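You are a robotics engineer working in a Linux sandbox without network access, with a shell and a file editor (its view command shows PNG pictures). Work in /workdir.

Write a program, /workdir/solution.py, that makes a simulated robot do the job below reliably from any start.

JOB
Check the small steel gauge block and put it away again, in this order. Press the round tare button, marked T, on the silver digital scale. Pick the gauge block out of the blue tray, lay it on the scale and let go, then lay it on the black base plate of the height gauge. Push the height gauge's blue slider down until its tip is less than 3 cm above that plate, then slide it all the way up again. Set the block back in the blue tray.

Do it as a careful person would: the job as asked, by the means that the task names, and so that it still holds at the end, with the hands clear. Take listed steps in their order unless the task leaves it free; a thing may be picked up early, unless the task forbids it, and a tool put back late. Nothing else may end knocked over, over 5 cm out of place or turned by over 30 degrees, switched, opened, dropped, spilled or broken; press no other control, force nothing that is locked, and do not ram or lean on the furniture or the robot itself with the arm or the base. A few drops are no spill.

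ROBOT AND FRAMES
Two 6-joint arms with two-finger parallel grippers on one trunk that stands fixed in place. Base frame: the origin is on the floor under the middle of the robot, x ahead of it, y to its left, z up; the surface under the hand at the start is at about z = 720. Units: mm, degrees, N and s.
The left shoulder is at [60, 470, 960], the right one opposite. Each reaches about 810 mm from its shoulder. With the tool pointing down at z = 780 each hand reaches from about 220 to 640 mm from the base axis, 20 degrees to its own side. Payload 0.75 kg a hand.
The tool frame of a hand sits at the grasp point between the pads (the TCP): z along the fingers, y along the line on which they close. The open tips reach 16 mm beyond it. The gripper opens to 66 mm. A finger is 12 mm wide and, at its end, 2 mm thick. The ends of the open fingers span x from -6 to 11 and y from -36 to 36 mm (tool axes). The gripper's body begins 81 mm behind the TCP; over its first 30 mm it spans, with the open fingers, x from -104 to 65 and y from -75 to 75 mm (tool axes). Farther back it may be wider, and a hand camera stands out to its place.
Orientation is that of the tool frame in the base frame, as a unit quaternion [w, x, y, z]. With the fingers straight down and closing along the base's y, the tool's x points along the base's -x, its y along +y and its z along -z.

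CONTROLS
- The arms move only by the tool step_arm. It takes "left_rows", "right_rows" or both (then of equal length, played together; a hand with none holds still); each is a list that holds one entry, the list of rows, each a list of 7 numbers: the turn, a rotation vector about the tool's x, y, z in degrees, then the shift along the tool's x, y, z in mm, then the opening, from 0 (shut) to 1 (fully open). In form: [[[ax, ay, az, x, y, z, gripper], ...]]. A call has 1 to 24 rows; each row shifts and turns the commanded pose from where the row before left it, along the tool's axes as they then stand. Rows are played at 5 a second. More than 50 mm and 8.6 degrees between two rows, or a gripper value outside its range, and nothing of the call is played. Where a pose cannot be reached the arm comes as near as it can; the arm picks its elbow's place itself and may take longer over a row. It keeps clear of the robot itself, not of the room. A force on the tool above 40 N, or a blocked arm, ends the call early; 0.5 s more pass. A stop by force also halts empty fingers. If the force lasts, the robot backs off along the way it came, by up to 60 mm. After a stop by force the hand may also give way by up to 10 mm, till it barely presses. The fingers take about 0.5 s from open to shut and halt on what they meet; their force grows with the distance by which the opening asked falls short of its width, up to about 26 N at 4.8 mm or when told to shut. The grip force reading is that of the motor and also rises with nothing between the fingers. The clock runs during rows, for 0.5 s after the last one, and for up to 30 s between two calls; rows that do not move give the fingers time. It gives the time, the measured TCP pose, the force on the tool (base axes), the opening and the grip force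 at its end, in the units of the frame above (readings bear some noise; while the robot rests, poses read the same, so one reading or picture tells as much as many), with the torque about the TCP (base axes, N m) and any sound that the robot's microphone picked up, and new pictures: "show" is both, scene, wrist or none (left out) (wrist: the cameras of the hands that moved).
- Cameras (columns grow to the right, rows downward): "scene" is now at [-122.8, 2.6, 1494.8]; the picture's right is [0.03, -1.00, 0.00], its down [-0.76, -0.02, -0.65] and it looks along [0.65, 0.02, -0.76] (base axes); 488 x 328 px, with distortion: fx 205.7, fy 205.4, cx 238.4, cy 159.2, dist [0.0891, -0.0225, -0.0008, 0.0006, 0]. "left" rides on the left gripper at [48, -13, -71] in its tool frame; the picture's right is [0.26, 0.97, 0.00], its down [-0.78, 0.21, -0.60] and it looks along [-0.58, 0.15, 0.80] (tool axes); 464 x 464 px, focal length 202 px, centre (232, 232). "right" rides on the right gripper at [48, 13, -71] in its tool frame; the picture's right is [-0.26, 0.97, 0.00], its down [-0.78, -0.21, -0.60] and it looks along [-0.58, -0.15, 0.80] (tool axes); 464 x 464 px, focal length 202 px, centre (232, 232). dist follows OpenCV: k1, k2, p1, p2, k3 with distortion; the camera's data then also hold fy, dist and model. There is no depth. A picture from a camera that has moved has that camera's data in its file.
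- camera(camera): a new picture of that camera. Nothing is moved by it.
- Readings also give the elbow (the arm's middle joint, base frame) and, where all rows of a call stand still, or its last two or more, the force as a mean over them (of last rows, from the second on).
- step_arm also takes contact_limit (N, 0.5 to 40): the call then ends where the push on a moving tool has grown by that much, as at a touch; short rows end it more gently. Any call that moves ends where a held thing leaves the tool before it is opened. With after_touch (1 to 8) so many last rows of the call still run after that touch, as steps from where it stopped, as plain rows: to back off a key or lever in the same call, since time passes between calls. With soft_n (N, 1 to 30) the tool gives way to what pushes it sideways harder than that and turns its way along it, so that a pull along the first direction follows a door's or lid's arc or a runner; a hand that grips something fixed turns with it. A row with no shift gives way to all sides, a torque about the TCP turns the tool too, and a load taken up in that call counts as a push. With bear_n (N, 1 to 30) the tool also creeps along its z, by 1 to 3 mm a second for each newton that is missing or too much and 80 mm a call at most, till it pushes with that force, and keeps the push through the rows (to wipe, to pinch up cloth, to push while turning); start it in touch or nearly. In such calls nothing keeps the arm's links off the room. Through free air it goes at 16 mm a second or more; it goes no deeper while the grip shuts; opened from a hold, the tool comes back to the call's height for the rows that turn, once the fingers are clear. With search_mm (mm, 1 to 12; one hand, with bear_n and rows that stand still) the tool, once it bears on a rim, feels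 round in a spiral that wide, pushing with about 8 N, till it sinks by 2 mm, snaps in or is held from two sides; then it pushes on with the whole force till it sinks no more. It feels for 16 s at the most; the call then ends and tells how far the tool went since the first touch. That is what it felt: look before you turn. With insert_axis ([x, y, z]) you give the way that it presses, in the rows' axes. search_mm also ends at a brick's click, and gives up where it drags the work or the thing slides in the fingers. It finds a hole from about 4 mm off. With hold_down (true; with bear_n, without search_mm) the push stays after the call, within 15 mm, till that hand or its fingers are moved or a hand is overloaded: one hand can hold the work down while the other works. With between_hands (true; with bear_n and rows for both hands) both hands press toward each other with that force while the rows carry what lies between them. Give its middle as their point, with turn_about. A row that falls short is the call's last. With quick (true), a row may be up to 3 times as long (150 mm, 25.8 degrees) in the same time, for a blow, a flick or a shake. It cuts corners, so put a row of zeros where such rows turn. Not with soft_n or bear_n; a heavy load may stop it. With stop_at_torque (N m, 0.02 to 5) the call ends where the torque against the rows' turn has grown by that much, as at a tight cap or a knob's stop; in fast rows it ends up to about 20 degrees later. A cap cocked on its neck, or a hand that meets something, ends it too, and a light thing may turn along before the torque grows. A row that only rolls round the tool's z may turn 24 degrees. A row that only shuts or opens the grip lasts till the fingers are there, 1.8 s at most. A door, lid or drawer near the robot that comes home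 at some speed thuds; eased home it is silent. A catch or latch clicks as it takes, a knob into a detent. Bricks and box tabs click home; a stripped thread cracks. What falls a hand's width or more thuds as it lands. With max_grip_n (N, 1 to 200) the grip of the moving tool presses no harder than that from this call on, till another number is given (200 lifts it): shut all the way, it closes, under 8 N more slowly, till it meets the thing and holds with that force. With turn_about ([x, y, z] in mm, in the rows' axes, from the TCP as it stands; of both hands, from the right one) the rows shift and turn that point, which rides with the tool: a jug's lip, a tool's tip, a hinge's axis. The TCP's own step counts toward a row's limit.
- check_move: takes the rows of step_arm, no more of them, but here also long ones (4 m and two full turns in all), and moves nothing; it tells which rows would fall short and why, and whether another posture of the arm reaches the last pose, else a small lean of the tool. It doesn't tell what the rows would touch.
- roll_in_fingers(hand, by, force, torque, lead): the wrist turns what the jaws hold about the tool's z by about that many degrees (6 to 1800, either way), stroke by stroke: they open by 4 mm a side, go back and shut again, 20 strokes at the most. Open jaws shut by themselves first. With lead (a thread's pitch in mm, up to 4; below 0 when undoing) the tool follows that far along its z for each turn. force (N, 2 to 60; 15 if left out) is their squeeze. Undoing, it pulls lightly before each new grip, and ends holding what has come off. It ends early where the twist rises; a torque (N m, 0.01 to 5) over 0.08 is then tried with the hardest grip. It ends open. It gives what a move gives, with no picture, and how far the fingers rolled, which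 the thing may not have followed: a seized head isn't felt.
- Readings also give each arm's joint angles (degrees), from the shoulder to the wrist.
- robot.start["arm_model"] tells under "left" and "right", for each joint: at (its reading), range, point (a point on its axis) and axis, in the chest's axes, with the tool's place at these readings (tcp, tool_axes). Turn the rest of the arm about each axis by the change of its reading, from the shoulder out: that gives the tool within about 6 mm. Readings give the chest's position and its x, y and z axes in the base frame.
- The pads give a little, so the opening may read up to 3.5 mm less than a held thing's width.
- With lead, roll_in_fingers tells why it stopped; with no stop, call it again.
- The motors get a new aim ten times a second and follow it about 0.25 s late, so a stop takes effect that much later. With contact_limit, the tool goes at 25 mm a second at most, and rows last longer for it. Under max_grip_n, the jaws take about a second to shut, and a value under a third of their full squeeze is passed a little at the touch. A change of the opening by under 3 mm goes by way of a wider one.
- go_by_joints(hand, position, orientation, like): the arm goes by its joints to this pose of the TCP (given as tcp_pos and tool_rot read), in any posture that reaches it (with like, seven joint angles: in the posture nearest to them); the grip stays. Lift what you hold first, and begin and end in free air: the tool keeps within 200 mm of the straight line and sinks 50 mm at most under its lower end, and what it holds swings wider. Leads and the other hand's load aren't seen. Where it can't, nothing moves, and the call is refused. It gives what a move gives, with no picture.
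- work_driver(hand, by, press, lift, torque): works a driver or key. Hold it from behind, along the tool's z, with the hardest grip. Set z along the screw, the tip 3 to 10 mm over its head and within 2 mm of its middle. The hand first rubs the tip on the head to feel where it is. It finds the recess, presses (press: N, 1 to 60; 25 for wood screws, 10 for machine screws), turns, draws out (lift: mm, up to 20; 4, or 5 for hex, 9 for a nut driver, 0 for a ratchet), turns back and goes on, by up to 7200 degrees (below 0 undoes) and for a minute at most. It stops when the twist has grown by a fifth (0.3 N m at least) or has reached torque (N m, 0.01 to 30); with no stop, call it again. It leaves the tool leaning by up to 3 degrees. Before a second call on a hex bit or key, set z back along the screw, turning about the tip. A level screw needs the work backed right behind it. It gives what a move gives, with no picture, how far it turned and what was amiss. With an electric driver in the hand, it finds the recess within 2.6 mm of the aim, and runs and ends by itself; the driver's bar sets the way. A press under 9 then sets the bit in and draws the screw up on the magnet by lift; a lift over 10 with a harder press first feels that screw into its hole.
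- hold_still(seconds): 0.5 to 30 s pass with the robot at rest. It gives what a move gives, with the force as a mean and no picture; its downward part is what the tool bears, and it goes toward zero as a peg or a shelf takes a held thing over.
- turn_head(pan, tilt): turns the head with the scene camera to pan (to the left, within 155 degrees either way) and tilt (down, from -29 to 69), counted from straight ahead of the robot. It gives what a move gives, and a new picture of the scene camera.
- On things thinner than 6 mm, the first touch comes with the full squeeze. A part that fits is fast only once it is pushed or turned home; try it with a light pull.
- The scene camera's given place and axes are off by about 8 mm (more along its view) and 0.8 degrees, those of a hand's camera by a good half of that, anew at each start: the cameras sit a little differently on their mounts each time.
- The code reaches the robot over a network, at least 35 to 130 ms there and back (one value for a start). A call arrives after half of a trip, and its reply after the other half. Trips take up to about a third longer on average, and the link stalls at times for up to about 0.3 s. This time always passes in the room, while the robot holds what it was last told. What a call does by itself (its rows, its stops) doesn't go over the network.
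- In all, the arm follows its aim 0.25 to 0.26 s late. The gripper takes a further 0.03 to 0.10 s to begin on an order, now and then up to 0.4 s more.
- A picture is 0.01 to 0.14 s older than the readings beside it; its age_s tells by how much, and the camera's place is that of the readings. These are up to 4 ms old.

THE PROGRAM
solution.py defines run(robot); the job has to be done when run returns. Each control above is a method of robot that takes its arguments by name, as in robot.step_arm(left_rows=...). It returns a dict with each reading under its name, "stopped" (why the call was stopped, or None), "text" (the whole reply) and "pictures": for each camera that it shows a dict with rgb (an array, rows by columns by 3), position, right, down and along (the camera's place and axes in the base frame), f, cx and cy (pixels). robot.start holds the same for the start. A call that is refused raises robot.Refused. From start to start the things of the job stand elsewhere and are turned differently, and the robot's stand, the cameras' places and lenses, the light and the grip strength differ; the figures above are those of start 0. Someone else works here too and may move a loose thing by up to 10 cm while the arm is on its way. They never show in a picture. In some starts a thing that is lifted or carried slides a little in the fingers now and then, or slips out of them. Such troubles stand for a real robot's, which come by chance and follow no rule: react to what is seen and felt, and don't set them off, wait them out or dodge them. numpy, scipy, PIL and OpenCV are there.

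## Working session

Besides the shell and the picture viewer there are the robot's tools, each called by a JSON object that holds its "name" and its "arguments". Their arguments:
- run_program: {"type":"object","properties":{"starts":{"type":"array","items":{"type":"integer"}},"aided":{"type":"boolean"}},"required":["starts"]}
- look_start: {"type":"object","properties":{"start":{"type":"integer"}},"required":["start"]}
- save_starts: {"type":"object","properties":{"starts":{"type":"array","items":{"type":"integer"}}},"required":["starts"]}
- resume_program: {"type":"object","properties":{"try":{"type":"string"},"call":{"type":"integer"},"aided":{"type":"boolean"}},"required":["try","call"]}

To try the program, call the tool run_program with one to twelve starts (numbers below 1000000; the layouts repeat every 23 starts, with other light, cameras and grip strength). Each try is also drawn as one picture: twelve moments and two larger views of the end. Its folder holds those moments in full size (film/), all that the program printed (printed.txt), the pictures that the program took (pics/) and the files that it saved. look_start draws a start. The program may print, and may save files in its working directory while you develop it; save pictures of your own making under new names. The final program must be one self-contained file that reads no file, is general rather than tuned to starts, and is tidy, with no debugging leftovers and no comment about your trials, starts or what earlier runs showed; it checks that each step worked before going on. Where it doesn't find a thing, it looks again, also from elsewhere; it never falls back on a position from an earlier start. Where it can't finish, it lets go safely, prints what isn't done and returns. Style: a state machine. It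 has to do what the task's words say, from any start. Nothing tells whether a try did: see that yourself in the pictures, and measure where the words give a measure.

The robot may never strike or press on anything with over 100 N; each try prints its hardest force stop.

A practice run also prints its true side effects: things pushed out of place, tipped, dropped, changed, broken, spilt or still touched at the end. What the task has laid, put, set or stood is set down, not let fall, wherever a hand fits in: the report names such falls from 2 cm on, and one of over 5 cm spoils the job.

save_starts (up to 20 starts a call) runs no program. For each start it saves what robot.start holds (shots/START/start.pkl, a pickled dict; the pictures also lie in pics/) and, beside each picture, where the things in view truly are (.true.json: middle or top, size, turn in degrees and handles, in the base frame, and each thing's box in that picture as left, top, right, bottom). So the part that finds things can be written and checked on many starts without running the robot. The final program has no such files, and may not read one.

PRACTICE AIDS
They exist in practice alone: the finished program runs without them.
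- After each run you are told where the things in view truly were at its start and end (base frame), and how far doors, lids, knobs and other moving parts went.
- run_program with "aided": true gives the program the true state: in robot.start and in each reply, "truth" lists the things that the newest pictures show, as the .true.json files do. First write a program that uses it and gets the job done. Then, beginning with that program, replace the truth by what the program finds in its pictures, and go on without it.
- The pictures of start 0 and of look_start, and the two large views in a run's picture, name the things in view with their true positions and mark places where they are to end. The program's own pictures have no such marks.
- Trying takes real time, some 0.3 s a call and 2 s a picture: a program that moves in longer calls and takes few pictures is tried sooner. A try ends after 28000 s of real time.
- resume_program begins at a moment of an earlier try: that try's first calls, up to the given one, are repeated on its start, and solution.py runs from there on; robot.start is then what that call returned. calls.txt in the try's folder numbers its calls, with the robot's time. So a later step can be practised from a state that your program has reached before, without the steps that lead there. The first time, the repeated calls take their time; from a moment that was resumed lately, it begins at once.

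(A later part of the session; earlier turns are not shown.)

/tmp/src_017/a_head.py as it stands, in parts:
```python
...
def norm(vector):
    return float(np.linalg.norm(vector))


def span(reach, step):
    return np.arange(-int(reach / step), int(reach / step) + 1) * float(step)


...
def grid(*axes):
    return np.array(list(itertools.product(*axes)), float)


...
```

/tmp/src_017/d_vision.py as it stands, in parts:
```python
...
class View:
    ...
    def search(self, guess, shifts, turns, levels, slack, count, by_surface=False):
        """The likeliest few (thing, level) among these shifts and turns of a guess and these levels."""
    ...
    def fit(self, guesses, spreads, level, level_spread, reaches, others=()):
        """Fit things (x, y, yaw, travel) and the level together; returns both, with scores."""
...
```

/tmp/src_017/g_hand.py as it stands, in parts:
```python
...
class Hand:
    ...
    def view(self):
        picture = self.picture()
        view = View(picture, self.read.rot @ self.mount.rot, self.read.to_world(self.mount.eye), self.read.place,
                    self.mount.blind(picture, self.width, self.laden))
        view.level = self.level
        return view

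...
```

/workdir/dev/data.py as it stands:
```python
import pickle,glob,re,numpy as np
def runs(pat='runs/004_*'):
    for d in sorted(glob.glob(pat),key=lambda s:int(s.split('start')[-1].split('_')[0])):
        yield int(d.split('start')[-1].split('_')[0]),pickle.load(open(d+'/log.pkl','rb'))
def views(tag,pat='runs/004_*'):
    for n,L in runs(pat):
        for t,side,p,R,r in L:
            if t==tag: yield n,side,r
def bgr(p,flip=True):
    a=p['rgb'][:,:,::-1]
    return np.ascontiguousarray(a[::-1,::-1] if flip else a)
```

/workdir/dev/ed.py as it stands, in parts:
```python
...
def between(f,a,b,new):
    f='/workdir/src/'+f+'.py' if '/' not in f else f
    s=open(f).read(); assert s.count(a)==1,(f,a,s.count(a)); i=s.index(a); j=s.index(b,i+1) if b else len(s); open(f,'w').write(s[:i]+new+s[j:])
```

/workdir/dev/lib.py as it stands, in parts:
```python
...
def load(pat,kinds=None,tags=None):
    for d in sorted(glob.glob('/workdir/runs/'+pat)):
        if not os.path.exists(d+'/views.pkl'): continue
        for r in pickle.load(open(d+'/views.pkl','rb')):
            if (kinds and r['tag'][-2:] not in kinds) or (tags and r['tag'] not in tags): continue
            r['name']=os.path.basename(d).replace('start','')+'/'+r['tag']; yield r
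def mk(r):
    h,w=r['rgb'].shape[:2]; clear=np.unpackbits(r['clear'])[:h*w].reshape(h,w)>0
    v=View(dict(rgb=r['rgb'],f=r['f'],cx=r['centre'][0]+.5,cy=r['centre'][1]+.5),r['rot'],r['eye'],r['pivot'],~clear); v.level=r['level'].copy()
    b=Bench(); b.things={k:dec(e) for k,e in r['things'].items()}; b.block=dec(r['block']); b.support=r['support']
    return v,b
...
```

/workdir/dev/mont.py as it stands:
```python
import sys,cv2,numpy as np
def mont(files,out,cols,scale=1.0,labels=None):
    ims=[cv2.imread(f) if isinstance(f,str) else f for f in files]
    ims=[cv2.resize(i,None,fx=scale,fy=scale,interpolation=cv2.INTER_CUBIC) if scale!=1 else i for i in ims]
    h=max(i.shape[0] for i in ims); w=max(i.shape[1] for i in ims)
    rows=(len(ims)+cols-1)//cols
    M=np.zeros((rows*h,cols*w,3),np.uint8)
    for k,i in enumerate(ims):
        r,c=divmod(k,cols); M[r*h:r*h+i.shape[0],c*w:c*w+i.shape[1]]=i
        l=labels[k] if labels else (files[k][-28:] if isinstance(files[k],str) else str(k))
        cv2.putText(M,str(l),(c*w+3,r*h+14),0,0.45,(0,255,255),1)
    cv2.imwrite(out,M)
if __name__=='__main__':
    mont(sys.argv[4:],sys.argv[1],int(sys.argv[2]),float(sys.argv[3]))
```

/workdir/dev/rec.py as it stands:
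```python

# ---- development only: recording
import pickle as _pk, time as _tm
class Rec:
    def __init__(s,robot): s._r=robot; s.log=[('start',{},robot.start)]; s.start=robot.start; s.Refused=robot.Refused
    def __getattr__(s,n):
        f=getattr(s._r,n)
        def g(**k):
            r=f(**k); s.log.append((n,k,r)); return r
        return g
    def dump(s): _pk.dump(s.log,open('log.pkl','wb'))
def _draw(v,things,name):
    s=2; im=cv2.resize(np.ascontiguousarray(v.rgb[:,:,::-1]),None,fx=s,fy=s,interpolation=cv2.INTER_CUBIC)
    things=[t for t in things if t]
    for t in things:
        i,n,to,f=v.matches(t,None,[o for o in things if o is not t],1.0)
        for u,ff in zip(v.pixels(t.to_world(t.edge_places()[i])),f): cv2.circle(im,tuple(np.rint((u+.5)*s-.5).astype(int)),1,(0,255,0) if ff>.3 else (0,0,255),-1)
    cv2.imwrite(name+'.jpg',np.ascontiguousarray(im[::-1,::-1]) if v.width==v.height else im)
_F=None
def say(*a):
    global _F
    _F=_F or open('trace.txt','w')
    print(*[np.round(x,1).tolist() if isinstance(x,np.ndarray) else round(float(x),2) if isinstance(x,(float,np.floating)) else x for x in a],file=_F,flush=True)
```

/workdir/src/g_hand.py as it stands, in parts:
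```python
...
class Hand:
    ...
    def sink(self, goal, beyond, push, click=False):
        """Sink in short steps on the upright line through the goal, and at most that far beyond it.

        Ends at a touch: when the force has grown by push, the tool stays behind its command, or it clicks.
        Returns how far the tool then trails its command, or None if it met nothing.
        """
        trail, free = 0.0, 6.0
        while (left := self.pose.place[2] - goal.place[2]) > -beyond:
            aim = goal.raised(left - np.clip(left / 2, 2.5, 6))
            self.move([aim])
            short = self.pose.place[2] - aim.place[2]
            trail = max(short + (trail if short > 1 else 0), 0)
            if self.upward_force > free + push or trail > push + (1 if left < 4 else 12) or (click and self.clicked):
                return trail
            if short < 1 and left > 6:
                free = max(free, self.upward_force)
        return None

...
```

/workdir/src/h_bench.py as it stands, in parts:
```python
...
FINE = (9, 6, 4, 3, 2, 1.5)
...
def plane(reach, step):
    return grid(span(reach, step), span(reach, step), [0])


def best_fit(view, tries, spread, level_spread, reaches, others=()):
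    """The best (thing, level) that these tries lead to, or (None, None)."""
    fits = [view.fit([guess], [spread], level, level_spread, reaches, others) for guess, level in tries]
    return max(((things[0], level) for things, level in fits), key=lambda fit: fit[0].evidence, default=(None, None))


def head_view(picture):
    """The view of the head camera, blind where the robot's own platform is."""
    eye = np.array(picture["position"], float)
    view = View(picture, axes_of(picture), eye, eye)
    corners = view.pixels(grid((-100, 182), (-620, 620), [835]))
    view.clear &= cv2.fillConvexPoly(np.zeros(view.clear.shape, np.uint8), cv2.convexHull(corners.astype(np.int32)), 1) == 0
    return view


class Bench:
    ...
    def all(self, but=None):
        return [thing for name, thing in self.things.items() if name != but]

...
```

View /workdir/v/m.jpg

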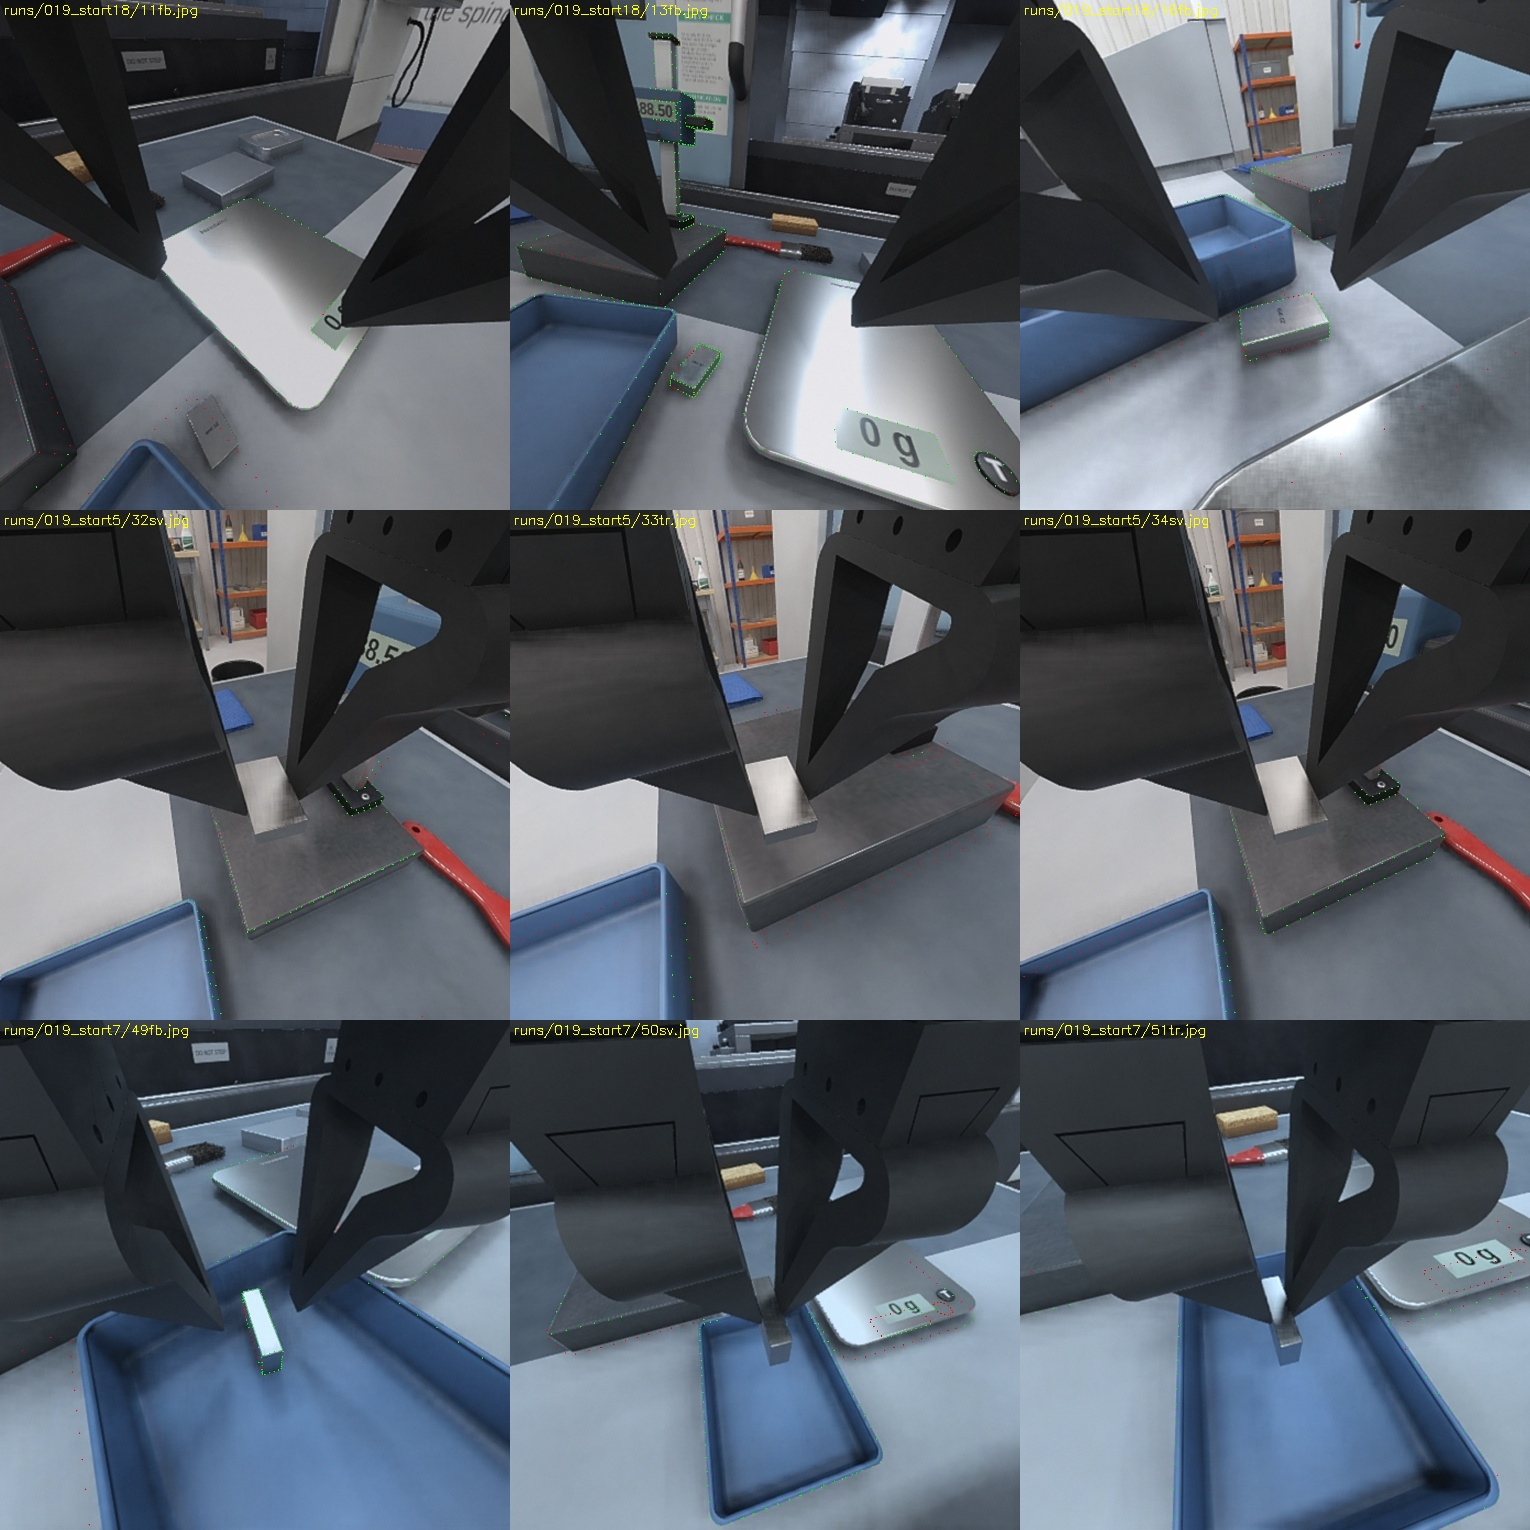

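```bash
cd /workdir; grep -E "3[1-5]sv|3[0-5]fb" runs/019_start5/trace.txt | cut -c1-140; cat > dev/t11.py <<'E'
from lib import *
for r in load('019_start5',['sv'],['32sv','35sv','38sv','41sv','44sv']):
    v,b=mk(r); name=r['args'][0]; guess=b.things[name]; others=b.all(but=name)
    print(r['name'],'prior',v.level.round(1),guess.place.round(0))
    for levels in (v.level+plane(3,3),grid(span(6,3),span(6,3),(0,8))):
        for g,l in v.search(guess,plane(42,6),span(6,5),levels,4,5)+[(guess,v.level)]:
            (t,),l2=v.fit([g],[(30,30,8,4)],l,(4,4,12),FINE,others)
            print('   ',l.round(0),'->',l2.round(1),t.place.round(0),f'{t.score:.2f} {t.seen:.2f} {t.evidence:.3f}')
        print()
E
cd dev; python t11.py | head -60; cat > t12.py <<'E'
from lib import *
L=np.array([r['level_after'] for r in load('01[5679]*',['sv']) if r['result'] is not None]); print(len(L),L.mean(0),L.std(0),np.percentile(np.abs(L),[50,90,99,100],axis=0)); print(np.sort(np.linalg.norm(L[:,:2],axis=1))[-12:])
E
python t12.py
```

```text
  30fb OK 0 0.78 0.75 [531.2, -288.6, 720.0] 15.77 0.0 lv [-0.2, 3.0, -0.7] None 1.4s
  31fb OK 0 0.76 0.75 [531.2, -288.5, 720.0] 15.83 0.0 lv [-0.2, 3.2, -0.1] None 1.4s
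  32sv OK gauge 0.54 0.19 [659.1, -256.0, 720.0] -43.48 -2.24 lv [-5.7, 8.5, 9.2]  2.2s
  34sv OK gauge 0.58 0.16 [669.6, -240.0, 720.0] -43.92 -2.24 lv [0.5, 3.8, 2.0]  2.1s
  35sv OK gauge 0.55 0.19 [657.1, -255.8, 720.0] -43.55 -2.36 lv [-5.8, 9.3, 10.2]  2.1s
019_5/32sv prior [-0.2  3.2 -0.1] [ 672. -238.  720.]
    [-3.  0. -0.] -> [-7.   7.2  4.8] [ 663. -259.  720.] 0.53 0.22 0.092
    [-3.  3. -0.] -> [-1.   3.9  4.3] [ 671. -244.  720.] 0.51 0.19 0.079
    [-0.  3. -0.] -> [-6.3  8.   7.6] [ 661. -257.  720.] 0.50 0.20 0.078
    [-0.  0. -0.] -> [0.5 1.4 0.6] [ 677. -240.  720.] 0.53 0.18 0.081
    [ 3.  3. -0.] -> [0.6 1.5 1. ] [ 677. -240.  720.] 0.53 0.18 0.082
    [-0.  3. -0.] -> [-6.3  8.   7.6] [ 661. -257.  720.] 0.50 0.20 0.078

    [-6.  6.  0.] -> [-7.   7.3  4.9] [ 662. -259.  720.] 0.53 0.22 0.093
    [-6.  3.  0.] -> [-7.   7.3  4.9] [ 662. -259.  720.] 0.53 0.22 0.093
    [-6.  6.  8.] -> [-6.4  7.9  7.4] [ 661. -258.  720.] 0.49 0.20 0.077
    [-3.  3.  8.] -> [-7.   7.2  4.8] [ 663. -259.  720.] 0.53 0.22 0.092
    [-3.  0.  0.] -> [-1.5  3.6  3.4] [ 672. -245.  720.] 0.52 0.19 0.080
    [-0.  3. -0.] -> [-6.3  8.   7.6] [ 661. -257.  720.] 0.50 0.20 0.078

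019_5/35sv prior [0.5 3.8 2. ] [ 670. -240.  720.]
    [-2.  1.  2.] -> [-6.6  8.3  8.3] [ 660. -258.  720.] 0.53 0.21 0.089
    [-2.  7.  2.] -> [-6.4  8.5  8.8] [ 659. -257.  720.] 0.54 0.21 0.091
    [1. 1. 2.] -> [0.7 1.7 1.8] [ 676. -240.  720.] 0.54 0.20 0.090
    [-2.  4.  2.] -> [-0.9  4.3  5.6] [ 670. -243.  720.] 0.51 0.18 0.074
    [1. 4. 2.] -> [-6.5  8.4  8.6] [ 659. -258.  720.] 0.54 0.21 0.091
    [1. 4. 2.] -> [0.7 1.7 1.9] [ 676. -239.  720.] 0.54 0.20 0.090

    [-6.  6.  8.] -> [-6.6  8.4  8.5] [ 659. -258.  720.] 0.54 0.21 0.091
    [-6.  6.  0.] -> [-6.5  8.4  8.5] [ 659. -258.  720.] 0.54 0.21 0.091
    [-6.  3.  8.] -> [0.5 1.6 1.4] [ 676. -240.  720.] 0.55 0.20 0.090
    [-3.  3.  0.] -> [-6.5  8.4  8.6] [ 659. -258.  720.] 0.54 0.21 0.091
    [-6.  3.  0.] -> [-0.7  2.9  2.9] [ 672. -243.  720.] 0.52 0.20 0.086
    [1. 4. 2.] -> [0.7 1.7 1.9] [ 676. -239.  720.] 0.54 0.20 0.090

019_5/38sv prior [0.8 4.1 2.8] [ 669. -239.  720.]
    [-2.  1.  3.] -> [-6.5  8.5  8.6] [ 659. -257.  720.] 0.54 0.21 0.091
    [1. 1. 3.] -> [0.8 1.8 2.2] [ 676. -239.  720.] 0.55 0.20 0.091
    [-2.  4.  3.] -> [0.8 1.9 2.2] [ 676. -239.  720.] 0.55 0.20 0.091
    [-2.  7.  3.] -> [-6.2  8.8  9.3] [ 658. -257.  720.] 0.53 0.18 0.082
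    [1. 4. 3.] -> [-6.3  8.8  9.1] [ 658. -257.  720.] 0.53 0.18 0.081
    [1. 4. 3.] -> [0.9 1.9 2.3] [ 676. -239.  720.] 0.55 0.17 0.083

    [-6.  6.  0.] -> [-0.4  3.2  3.5] [ 672. -242.  720.] 0.53 0.20 0.086
    [-6.  6.  8.] -> [-2.   6.6  8.3] [ 661. -246.  720.] 0.45 0.19 0.065
    [-6.  0.  0.] -> [0.7 1.7 1.8] [ 676. -239.  720.] 0.55 0.20 0.091
    [-3.  0.  0.] -> [0.7 1.8 2. ] [ 676. -239.  720.] 0.55 0.20 0.091
    [-3.  3.  8.] -> [0.8 1.8 2.1] [ 676. -239.  720.] 0.55 0.20 0.091
    [1. 4. 3.] -> [0.9 1.9 2.3] [ 676. -239.  720.] 0.55 0.17 0.083

019_5/41sv prior [0.1 3.5 1. ] [ 670. -241.  720.]
    [-3.  0.  1.] -> [-7.3  8.2  7.5] [ 660. -260.  720.] 0.54 0.21 0.092
    [-3.  3.  1.] -> [-7.2  8.3  7.5] [ 660. -260.  720.] 0.53 0.21 0.089
    [0. 0. 1.] -> [0.3 1.6 1. ] [ 677. -240.  720.] 0.55 0.17 0.082
    [-3.  6.  1.] -> [-7.2  8.3  7.6] [ 660. -260.  720.] 0.54 0.21 0.091
    [0. 3. 1.] -> [-7.2  8.3  7.8] [ 660. -260.  720.] 0.54 0.21 0.092
    [0. 3. 1.] -> [0.4 1.6 1.3] [ 676. -240.  720.] 0.55 0.17 0.083

    [-6.  6.  0.] -> [-7.3  8.3  7.6] [ 660. -260.  720.] 0.53 0.21 0.089
    [-6.  6.  8.] -> [-7.2  8.4  7.8] [ 659. -260.  720.] 0.54 0.21 0.091
    [-3.  3.  0.] -> [-7.2  8.3  7.5] [ 660. -260.  720.] 0.53 0.21 0.089
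    [-3.  3.  8.] -> [-7.2  8.3  7.6] [ 660. -260.  720.] 0.54 0.21 0.091
    [-3.  0.  0.] -> [-7.2  8.3  7.7] [ 660. -260.  720.] 0.54 0.21 0.091
    [0. 3. 1.] -> [0.4 1.6 1.3] [ 676. -240.  720.] 0.55 0.17 0.083

581 [ 0.43377446 -0.37911487  2.57305596] [1.92583609 2.08953639 3.11513211] [[ 1.3667626   1.43851469  2.40620938]
 [ 3.05744665  3.06188385  6.90204915]
 [ 4.94825347  6.1084065  10.80837012]
 [ 7.03122593  9.52593722 15.08530336]]
[ 5.48212624  5.71263157  5.79772245  5.8582733   5.88043239  6.05324326
  6.4746544   9.61084977 10.26074169 10.9201224  10.9899904  11.1342996 ]
```

```bash
cd /workdir; cat > /tmp/e5.py <<'E'
import sys; sys.path.insert(0,'dev'); from ed import *
between('h_bench','def best_fit(','def head_view(','''def best_fit(view, tries, spread, level_spread, reaches, others=()):
    """The best (thing, level) that these tries lead to, or (None, None); a steep level is less likely."""
    fits = [view.fit([guess], [spread], level, level_spread, reaches, others) for guess, level in tries]
    return max(((things[0], level) for things, level in fits), default=(None, None),
               key=lambda fit: fit[0].evidence - (norm(fit[1][:2]) / 60) ** 2)


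''')
sub('g_hand',"trail = max(short + (trail if short > 1 else 0), 0)","trail = max(short + (trail if short > 1 else 0), 0) if self.upward_force > 2 else 0")
E
python /tmp/e5.py; python dev/mont.py /workdir/v/m.jpg 3 0.55 runs/019_start14/{30,32,34,35,37}fb.jpg runs/019_start18/{27,29,31}fb.jpg runs/019_start3/46fb.jpg | tail -1; grep -E "(2[89]|3[0-9])(fb|sv)" runs/019_start14/trace.txt | cut -c1-120;  grep -E "(2[6-9]|3[0-2])(fb|sv)" runs/019_start18/trace.txt | cut -c1-120
```

```text
  28fb OK 0 0.58 0.64 [362.6, -206.3, 738.0] -228.56 0.0 lv [2.3, -2.9, 3.6] scale 7.7s
  29fb OK 0 0.62 0.75 [362.8, -206.2, 738.0] -228.58 0.0 lv [2.5, -2.8, 1.2] scale 1.4s
  30sv OK gauge 0.63 0.46 [601.3, -44.8, 720.0] -46.24 1.42 lv [0.5, -4.4, 3.8]  1.4s
  31fb OK 0 0.7 0.63 [476.8, -73.5, 720.0] 85.29 0.0 lv [0.5, -4.4, 3.8] None 12.5s
  32fb FAIL lv [0.5, -4.4, 3.8] None 8.6s
  33sv OK gauge 0.62 0.64 [611.5, -58.5, 720.0] -48.37 2.78 lv [1.2, -3.7, 6.4]  2.0s
  34fb OK 0 0.59 0.69 [485.1, -83.2, 720.0] 85.6 0.0 lv [1.2, -3.7, 6.4] None 11.4s
  35fb FAIL lv [1.2, -3.7, 6.4] None 9.1s
  36sv OK gauge 0.61 0.19 [600.9, -34.8, 720.0] -47.13 2.78 lv [-2.1, -1.7, 1.9]  1.9s
  37fb OK 0 0.46 0.54 [475.6, -62.6, 720.0] 85.76 0.0 lv [-2.1, -1.7, 1.9] None 11.2s
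  38fb OK 0 0.73 0.69 [479.0, -62.0, 720.0] 85.16 0.0 lv [-2.3, -1.6, -0.7] None 1.3s
  39fb OK 0 0.75 0.7 [480.0, -66.9, 720.0] 84.93 0.0 lv [-2.5, -1.6, -1.7] None 1.7s
  26fb OK 0 0.76 0.75 [489.1, -84.5, 738.0] 131.61 0.0 lv [1.6, -0.1, -2.2] scale 11.7s
  27sv OK scale 0.68 0.36 [470.6, -84.9, 720.0] 1.29 0.0 lv [2.0, -0.3, -1.8]  0.8s
  28fb OK 0 0.61 0.75 [489.1, -82.2, 738.0] 131.66 0.0 lv [2.0, -0.3, -1.8] scale 0.4s
  29fb FAIL lv [2.0, -0.3, -1.8] scale 7.7s
  30sv OK scale 0.68 0.56 [469.1, -79.9, 720.0] -0.66 0.0 lv [1.5, 3.0, 2.2]  2.0s
  31fb OK 0 0.53 0.73 [402.5, -29.6, 738.0] 127.52 0.0 lv [1.5, 3.0, 2.2] scale 13.4s
  32sv OK scale 0.67 0.74 [471.6, -85.5, 720.0] 1.49 0.0 lv [1.5, -0.4, -2.5]  2.0s[ WARN:0@0.023] global loadsave.cpp:275 findDecoder imread_('runs/019_start14/30fb.jpg'): can't open/read file: check file path/integrity
[ WARN:0@0.074] global loadsave.cpp:275 findDecoder imread_('runs/019_start18/27fb.jpg'): can't open/read file: check file path/integrity
Traceback (most recent call last):
  File "/workdir/dev/mont.py", line 14, in <module>
    mont(sys.argv[4:],sys.argv[1],int(sys.argv[2]),float(sys.argv[3]))
    ~~~~^^^^^^^^^^^^^^^^^^^^^^^^^^^^^^^^^^^^^^^^^^^^^^^^^^^^^^^^^^^^^^
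  File "/workdir/dev/mont.py", line 4, in mont
    ims=[cv2.resize(i,None,fx=scale,fy=scale,interpolation=cv2.INTER_CUBIC) if scale!=1 else i for i in ims]
         ~~~~~~~~~~^^^^^^^^^^^^^^^^^^^^^^^^^^^^^^^^^^^^^^^^^^^^^^^^^^^^^^^^
cv2.error: OpenCV(4.12.0) /io/opencv/modules/imgproc/src/resize.cpp:4208: error: (-215:Assertion failed) !ssize.empty() in function 'resize'
```

View /workdir/v/m.jpg

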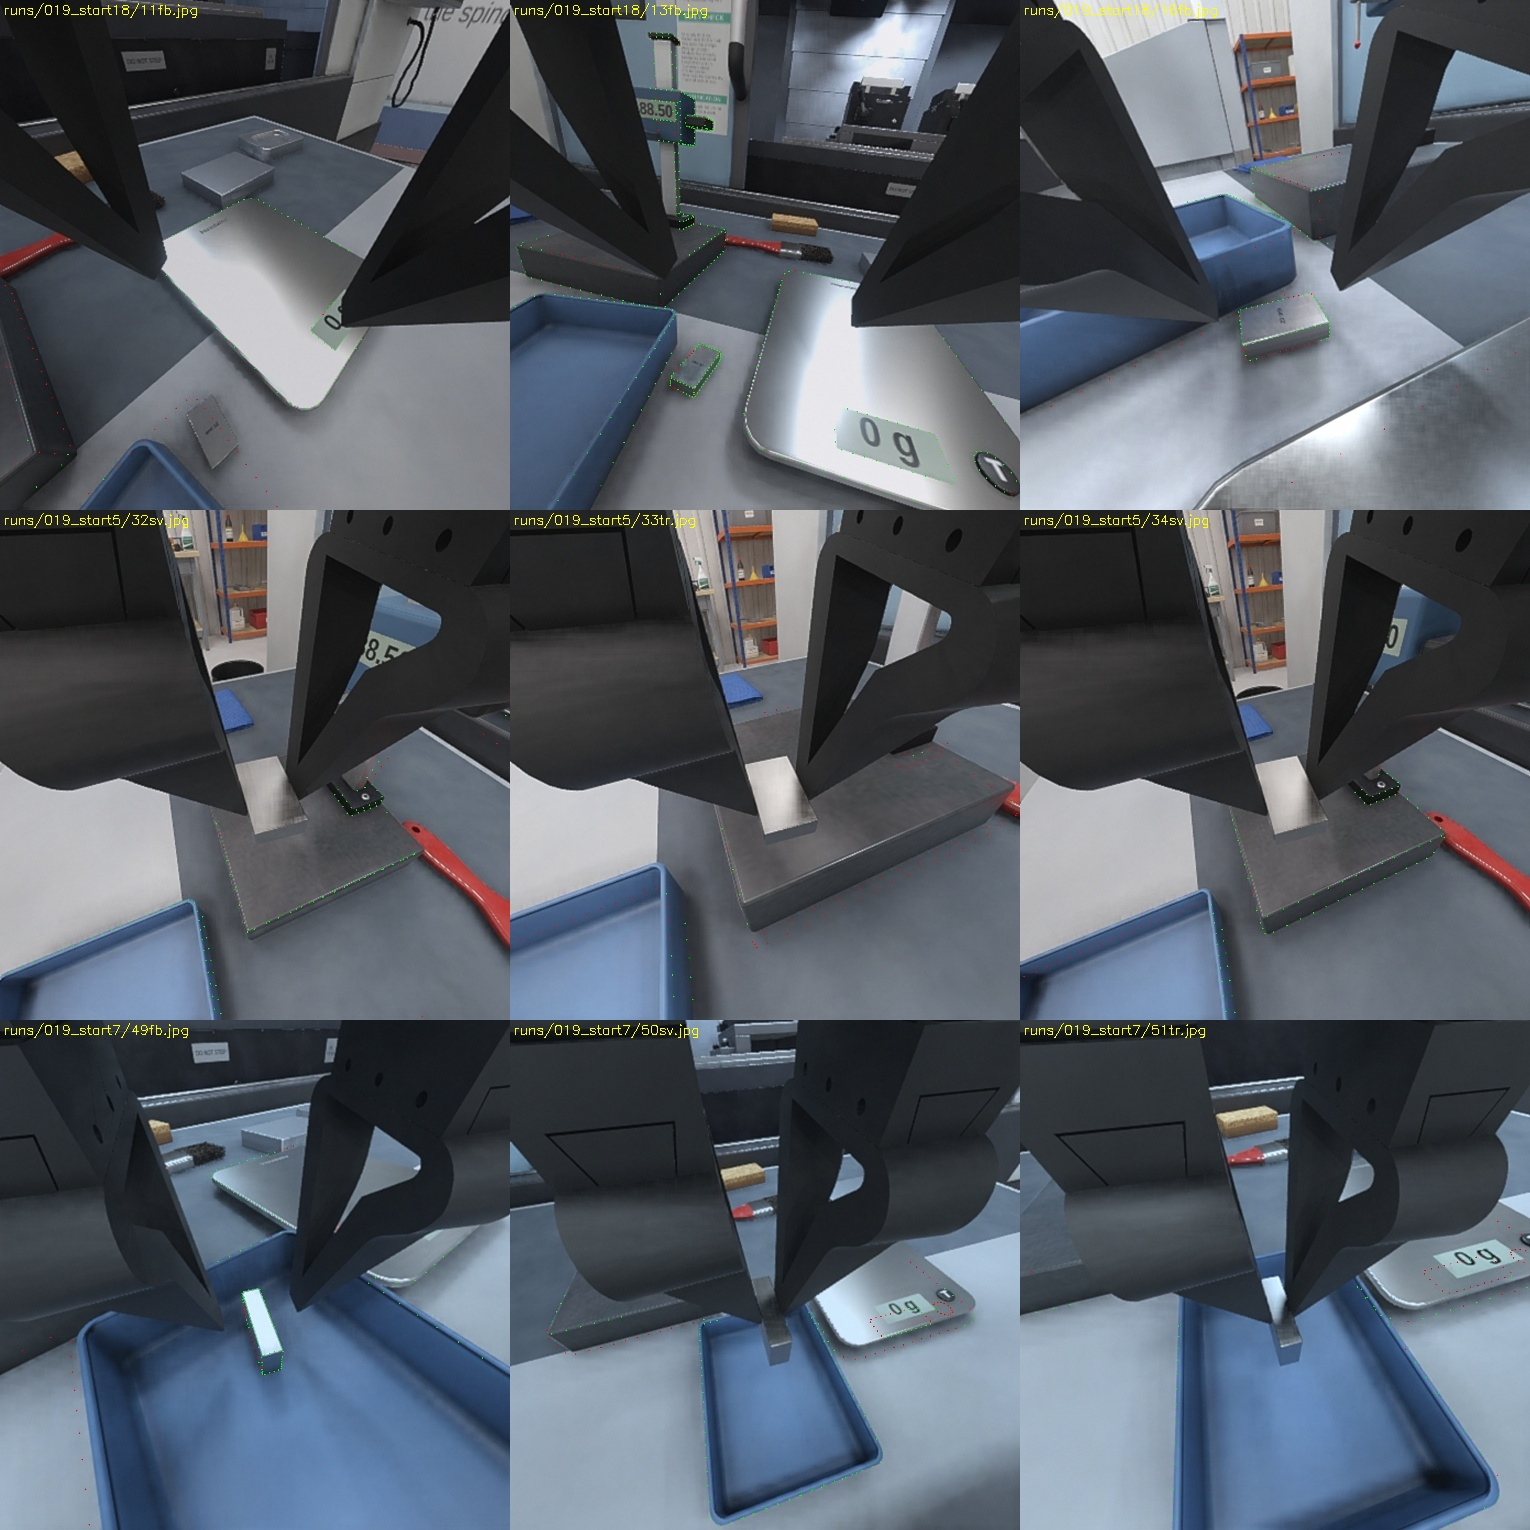

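```bash
cd /workdir; ls; wc -l src/*.py; ls runs | tail -30; cat dev/mk.sh
```

```text
dev
pics
runs
shots
solution.py
src
start0
v
   94 src/a_head.py
  167 src/b_models.py
  263 src/d_vision.py
   53 src/e_camera.py
   80 src/f_arm.py
  171 src/g_hand.py
  149 src/h_bench.py
  251 src/i_plan.py
  419 src/j_job.py
 1647 total
016_start16
016_start17
016_start18
016_start19
016_start21
016_start22
016_start3
016_start9
017_start18
017_start21
017_start3
017_start40
017_start41
017_start42
017_start43
017_start44
017_start45
017_start46
017_start47
017_start9
018_start0
018_start3
019_start1
019_start10
019_start13
019_start14
019_start18
019_start3
019_start5
019_start7
cd /workdir
if [ "$1" = final ]; then cat src/*.py > solution.py; else cat src/*.py dev/rec.py dev/dbg.py > solution.py; fi
python -c "exec(open('solution.py').read())"
```

```bash
cd /workdir; cat src/j_job.py
```

```text
# ---------------------------------------------------------------- the job

class State(enum.Enum):
    FIND = "find the tray, the scale and the height gauge"
    TARE = "press the tare button"
    PICK = "pick up the block"
    DRAG = "drag the block to where it can be picked up"
    LAY = "lay the block down"
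    CHECK = "check where the block lies"
    SLIDE_DOWN = "push the slider down"
    SLIDE_UP = "slide the slider up"
    CLEAR = "take the hands away"
    DONE = "done"


# The steps of the job, each with the state that begins it and the thing that the block goes to.
STEPS = [("find the things", State.FIND, None),
         ("press the tare button", State.TARE, None),
         ("lay the block on the scale", State.PICK, "scale"),
         ("lay the block on the base plate", State.PICK, "gauge"),
         ("push the slider down", State.SLIDE_DOWN, None),
         ("slide the slider up", State.SLIDE_UP, None),
         ("set the block back in the tray", State.PICK, "tray"),
         ("take the hands away", State.CLEAR, None)]
TRIES_A_STEP = 10
HEAD_POSES = [(0, 52), (30, 50), (-30, 50), (0, 40), (55, 55), (-55, 55)]


class Job:
    def __init__(self, robot):
        self.robot = robot
        self.hands = [Hand(robot, side) for side in ("left", "right")]
        self.hand = None
        self.bench = Bench()
        self.step = 0
        self.grip = None
        self.fork = None
        self.lost_at = None
        self.glances = []

    def run(self):
        actions = {State.FIND: self.find, State.TARE: self.tare, State.PICK: self.pick, State.DRAG: self.drag,
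                   State.LAY: self.lay, State.CHECK: self.check, State.SLIDE_DOWN: self.slide_down,
                   State.SLIDE_UP: self.slide_up, State.CLEAR: self.clear}
        state, tries = State.FIND, collections.Counter()
        while state is not State.DONE:
            tries[self.step, state] += 1
            if tries[self.step, state] > TRIES_A_STEP:
                self.give_up()
                return
            try:
                state = actions[state]()
            except (Trouble, self.robot.Refused) as trouble:
                print(f"Could not {state.value}: {trouble}.")
                state = self.recover()
        print("The job is done.")

    def next_step(self):
        self.step += 1
        return STEPS[self.step][1] if self.step < len(STEPS) else State.DONE

    @property
    def target(self):
        return STEPS[self.step][2]

    # ------------------------------------------------------------ moving and looking

    def park(self, hand):
        hand.travel(Pose((330, hand.arm.shoulder[1], 1120), pointing(0, 0)), self.bench.all())

    def use(self, hand):
        """Make this the working hand, with the other one out of the way."""
        if self.hand not in (None, hand):
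            self.park(self.hand)
        self.hand = hand

    def look_over(self, names):
        """Find things with the head camera, turning the head until each has been seen well."""
        best = dict.fromkeys(names, 0.0)
        for pan, tilt in HEAD_POSES:
            view = head_view(self.robot.turn_head(pan=pan, tilt=tilt)["pictures"]["scene"])
            for name in [name for name in names if best[name] < SURE]:
                thing = self.bench.overview(view, name)
                if thing and thing.score > max(best[name], 0.3):
                    self.bench.update(name, thing)
                    best[name] = thing.score
            if min(best.values()) >= SURE:
                return
        if missing := [name for name in names if not best[name]]:
            raise Trouble(f"the {' and the '.join(missing)} did not show")

    def find_anew(self, name):
        """Doubt where a thing was taken to be, and search the whole bench for it."""
        self.bench.mistakes[name].append(self.bench.things[name].place)
        if self.hand:
            self.park(self.hand)
        self.look_over([name])

    def look_at(self, name, pose, distance=130):
        """Take the working hand to where it sees a working pose, and find the thing there."""
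        for farther in (0, 70):
            self.hand.travel(plan_vantage(self.hand, self.bench, pose, distance + farther), self.bench.all())
            if not self.hand.laden and self.hand.opening < FULL_OPENING:
                self.hand.set_opening(FULL_OPENING)
            view = self.hand.view()
            if name is None or self.bench.survey(view, name):
                self.hand.level = view.level
                return view
        self.find_anew(name)
        raise Trouble(f"the {name} was not where it had been")

    def track(self, name):
        """Find a thing again from close by; tells whether it shows there."""
        view = self.hand.view()
        found = self.bench.track(view, self.bench.things[name], 16)
        if found is None or found.score < SURE:
            return False
        self.bench.update(name, found)
        self.hand.level = view.level
        return True

    def aim_at(self, name, plan):
        """Look from near the pose that plan gives, until that pose holds still; returns the last plan."""
        for _ in range(3):
            try:
                hand, pose, choice = plan()
            except Trouble:
                self.find_anew(name)
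                raise
            self.use(hand)
            before = self.bench.things[name]
            self.look_at(name, pose)
            after = self.bench.things[name]
            if norm(after.place - before.place) < 40 and abs(wrap(after.yaw - before.yaw)) < 12:
                break
        return choice

    # ------------------------------------------------------------ the states

    def find(self):
        for hand in self.hands:
            hand.mount.measure(self.robot.start["pictures"][hand.side], self.robot.start[f"{hand.side}_grip_width"])
            self.park(hand)
            hand.measure_mount()
        self.look_over(MODELS)
        self.hands = rank_hands(self.hands, self.bench)
        return self.next_step()

    def tare(self):
        def plan():
            hand, *style = plan_press(self.hands, self.bench)
            return hand, button_pose(self.bench.things["scale"], *style), style

        def button():
            return button_pose(self.bench.things["scale"], *style)

        style = self.aim_at("scale", plan)
        hand = self.hand
        hand.opening = 0
        for height in (45, 16):
            hand.settle(button().raised(height), 2.5)
            if not self.track("scale"):
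                raise Trouble("the scale was not where it had been")
        hand.settle(button().raised(10), 1.5)
        hand.sink(button(), 8, 8, click=True)
        pressed = hand.clicked
        if pressed:
            hand.move([hand.pose.raised(-3.5)])
        hand.settle(hand.pose.raised(60), 10, 15)
        if not pressed:
            raise Trouble("the button did not click")
        return self.next_step()

    def seek_block(self):
        """Find the block: where it was lost, then over each of the things."""
        bench = self.bench
        spots = [bench.things[name].to_world(TOPS[name][0]) for name in TOPS]
        if self.lost_at is not None:
            spots = [self.lost_at] * 2 + sorted(spots, key=lambda spot: norm(spot - self.lost_at))
        for spot in spots:
            hand, pose = plan_glance(self.hands, bench, spot, self.glances)
            self.glances.append(pose)
            self.use(hand)
            nearest = min(bench.things, key=lambda name: bench.things[name].distance(spot))
            if bench.find_block(self.look_at(nearest, pose), spot):
                return
        raise Trouble("the block did not show")

    def lose_block(self, why):
        bench = self.bench
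        bench.mistakes["block"].append(bench.block.place)
        self.lost_at, bench.block = bench.block.place, None
        return Trouble(why)

    def see_block(self, view, distance):
        """Find the block in the working hand's view; tells whether it lies within that distance of before."""
        before = self.bench.block
        if not self.bench.find_block(view, before.place):
            raise self.lose_block("the block was not where it had been")
        self.hand.level, after = view.level, self.bench.block
        return (after.model is before.model and norm(after.place - before.place) < distance
                and abs(wrap(after.yaw - before.yaw, 180)) < 12)

    def close_in(self, pose, heights):
        """Come down over a pose that goes with the block, and look at the block from each of these heights."""
        for height in heights:
            self.hand.settle(pose().raised(height), 2.5)
            if not self.see_block(self.hand.view(), 16):
                raise Trouble("the block has moved")

    def pick(self):
        bench = self.bench

        def grasp():
            return grip_pose(bench.block.place, heading + wrap(bench.block.yaw - heading, 90), tilt)

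        if bench.block is None:
            self.seek_block()
        _, hand, tilt, quarter, opening = Carries(self.hands, bench, self.target).best(bench.block)
        if hand is None:
            return State.DRAG
        heading = bench.block.yaw + 90 * quarter
        self.use(hand)
        if not self.see_block(self.look_at(bench.support, grasp()), 20):
            return State.PICK
        hand.opening = opening
        self.close_in(grasp, (48, 16))
        trail = hand.sink(grasp(), -1, 4)
        if trail is not None:
            if hand.pose.place[2] > grasp().place[2] + 4:
                raise Trouble("something holds the fingers up")
            hand.ease(trail)
        hand.set_opening(0)
        thickness = 2 * bench.block.model.half[1 - quarter % 2]
        if not -4.5 < hand.width - thickness < 2:
            hand.set_opening(opening)
            raise self.lose_block("the fingers did not get a proper hold")
        self.grip = Grip(bench.block.model, tilt, quarter, opening, hand.pose.place[2] - grasp().place[2])
        hand.laden, bench.block, self.glances = True, None, []
        hand.settle(hand.pose.raised(max(BENCH + 85 - hand.pose.place[2], 35)), 10, 10, step=15)
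        return State.LAY

    def drag(self):
        bench = self.bench
        hand, heading, tilt, shift = plan_drag(self.hands, bench, self.target)

        def touch():
            return drag_pose(bench.block, heading, tilt)

        self.use(hand)
        if not self.see_block(self.look_at(bench.support, touch()), 20):
            return State.PICK
        self.close_in(touch, [55])
        hand.set_opening(0)
        hand.settle(touch().raised(30), 2)
        hand.settle(touch().raised(12), 2)
        if hand.sink(touch(), 7, 5) is None or hand.pose.place[2] > touch().place[2] + 6:
            raise Trouble("the fingertip did not come down on the block")
        start = hand.pose
        hand.move(start.line_to(start.shifted(shift * (1 + 5 / norm(shift))), 4))
        bench.block = bench.block.moved(*(hand.pose.place - start.place)[:2])
        hand.settle(hand.pose.raised(50), 8, 12)
        self.see_block(self.look_at(bench.support, touch()), 20)
        return State.PICK

    def lay(self):
        bench, hand, grip, name = self.bench, self.hand, self.grip, self.target

        def plan():
            _, spot, heading = cheapest([plan_lay(hand, bench, name, grip.tilt, grip.quarter, grip.opening)], name)
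            return hand, grip_pose(bench.things[name].to_world(spot), heading, grip.tilt), (spot, heading)

        def goal():
            return grip_pose(bench.things[name].to_world(spot), heading, grip.tilt).raised(grip.height)

        spot, heading = self.aim_at(name, plan)
        hand.settle(goal().raised(52), 4)
        if not self.track(name):
            before = goal()
            self.look_at(name, before)
            if norm(goal().place - before.place) > 15:
                raise Trouble(f"the {name} has moved")
            hand.settle(goal().raised(52), 4)
        hand.settle(goal().raised(14), 3)
        trail = hand.sink(goal(), 14, 4)
        if trail is None:
            raise Trouble("the block met nothing to lie on")
        hand.ease(trail)
        self.let_go()
        x, y, z = bench.things[name].to_world(spot)
        bench.block, bench.support = Thing(grip.model, x, y, heading - 90 * grip.quarter, z), name
        hand.settle(hand.pose.raised(50), 8, 12)
        return State.CHECK

    def let_go(self):
        self.hand.laden = False
        self.hand.set_opening(self.grip.opening)

    def check(self):
        bench = self.bench
        self.see_block(self.look_at(bench.support, self.hand.pose.raised(-45)), 20)
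        if not bench.lies_on(self.target, bench.block.place, BEDS):
            raise Trouble("the block lies beside its place")
        return self.next_step()

    def fork_at(self, travel):
        return fork_pose(self.bench.things["gauge"], travel, *self.fork)

    def read_slider(self):
        view = self.hand.view()
        travel = self.bench.measure_slider(view)
        if travel is None:
            raise Trouble("the slider did not show")
        self.hand.level = view.level
        return travel

    def fork_slider(self):
        """Put the fingers above and below the slider's tab; returns how far it is down."""
        def plan():
            hand, self.fork = plan_fork(self.hands, self.bench)
            return hand, self.fork_at(self.bench.things["gauge"].travel), None

        self.aim_at("gauge", plan)
        travel = self.read_slider()
        self.hand.opening = 50
        for distance in (60, 36):
            self.hand.settle(self.fork_at(travel).backed(distance), 2.5, 4)
            travel = self.read_slider()
        self.hand.settle(self.fork_at(travel).backed(12), 2.5, 5, step=8)
        self.hand.settle(self.fork_at(travel), 2.5, 5, step=8)
        return travel

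    def stroke(self, path):
        """Move the forked fingers, and reckon how far that takes the slider."""
        gauge, play = self.bench.things["gauge"], fork_play(self.fork.tilt)
        try:
            self.hand.move(path)
        finally:
            middle = self.fork_at(0).place[2] - self.hand.pose.place[2]
            gauge.travel = float(np.clip(np.clip(gauge.travel, middle - play, middle + play), 0, STROKE))

    def leave_slider(self):
        self.hand.set_opening(FULL_OPENING)
        middle, self.fork = self.fork_at(self.bench.things["gauge"].travel), None
        for distance in (7, 15, 24, 36, 60):
            self.hand.move(self.hand.pose.line_to(middle.backed(distance), 8))

    def slide_down(self):
        start = self.fork_slider()
        self.hand.set_opening(FORK_OPENING)
        end = SLIDE + fork_play(self.fork.tilt)
        for travel in [*stages(start, end, 20), end]:
            self.stroke(self.hand.pose.line_to(self.fork_at(travel), 7))
        self.hand.set_opening(FULL_OPENING)
        height = TIP[2] - self.read_slider() - PLATE_TOP
        if height > 26:
            raise Trouble(f"the tip is still {height:.0f} mm above the plate")
        return self.next_step()

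    def slide_up(self):
        start = self.bench.things["gauge"].travel if self.fork else self.fork_slider()
        hand, gauge = self.hand, self.bench.things["gauge"]
        start -= fork_play(self.fork.tilt) - 3
        hand.set_opening(FORK_OPENING)
        hand.settle(self.fork_at(start), 5, 6, step=8)
        top = -fork_play(90) - 3
        for travel in [*stages(start, top + 8, 18), top + 3, top, top]:
            tilt = lifting_tilt(hand, gauge, travel, self.fork.bearing, self.fork.roll, hand.joints(hand.pose)[1])
            self.fork = self.fork._replace(tilt=tilt)
            self.stroke(hand.pose.line_to(self.fork_at(travel), 6))
            if gauge.travel < 3 and hand.finger_force > 4.5:
                break
        for _ in range(3):
            if hand.finger_force > 3.5:
                hand.move([hand.pose.raised(-6)])
        self.leave_slider()
        travel = self.read_slider()
        if travel > 3.5:
            raise Trouble(f"the slider is still {travel:.0f} mm down")
        return self.next_step()

    def clear(self):
        self.park(self.hand)
        return self.next_step()

    # ------------------------------------------------------------ troubles

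    def recover(self):
        """Back the working hand away from what it was at; returns the state to go on in."""
        hand = self.hand
        if hand is not None:
            if hand.laden and hand.width < 5:
                hand.laden, self.lost_at = False, hand.pose.to_world(PAD) * (1, 1, 0) + BENCH * EZ
            with contextlib.suppress(Trouble, self.robot.Refused):
                if self.fork:
                    self.leave_slider()
                elif hand.pose.place[2] < BENCH + 100:
                    hand.settle(hand.pose.raised(BENCH + 100 - hand.pose.place[2]), 10, 12)
            self.fork = None
        return State.LAY if hand is not None and hand.laden else STEPS[self.step][1]

    def give_up(self):
        """Set down what is held, take the hands away and say what is left undone."""
        self.recover()
        with contextlib.suppress(Trouble, self.robot.Refused):
            if self.hand is not None and self.hand.laden:
                self.hand.sink(self.hand.pose.raised(BENCH + 15 - self.hand.pose.place[2]), 10, 4)
                self.let_go()
                self.recover()
        with contextlib.suppress(Trouble, self.robot.Refused):
            if self.hand is not None:
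                self.park(self.hand)
        print("Not done: " + "; ".join(step[0] for step in STEPS[self.step:]) + ".")


def run(robot):
    Job(robot).run()
```

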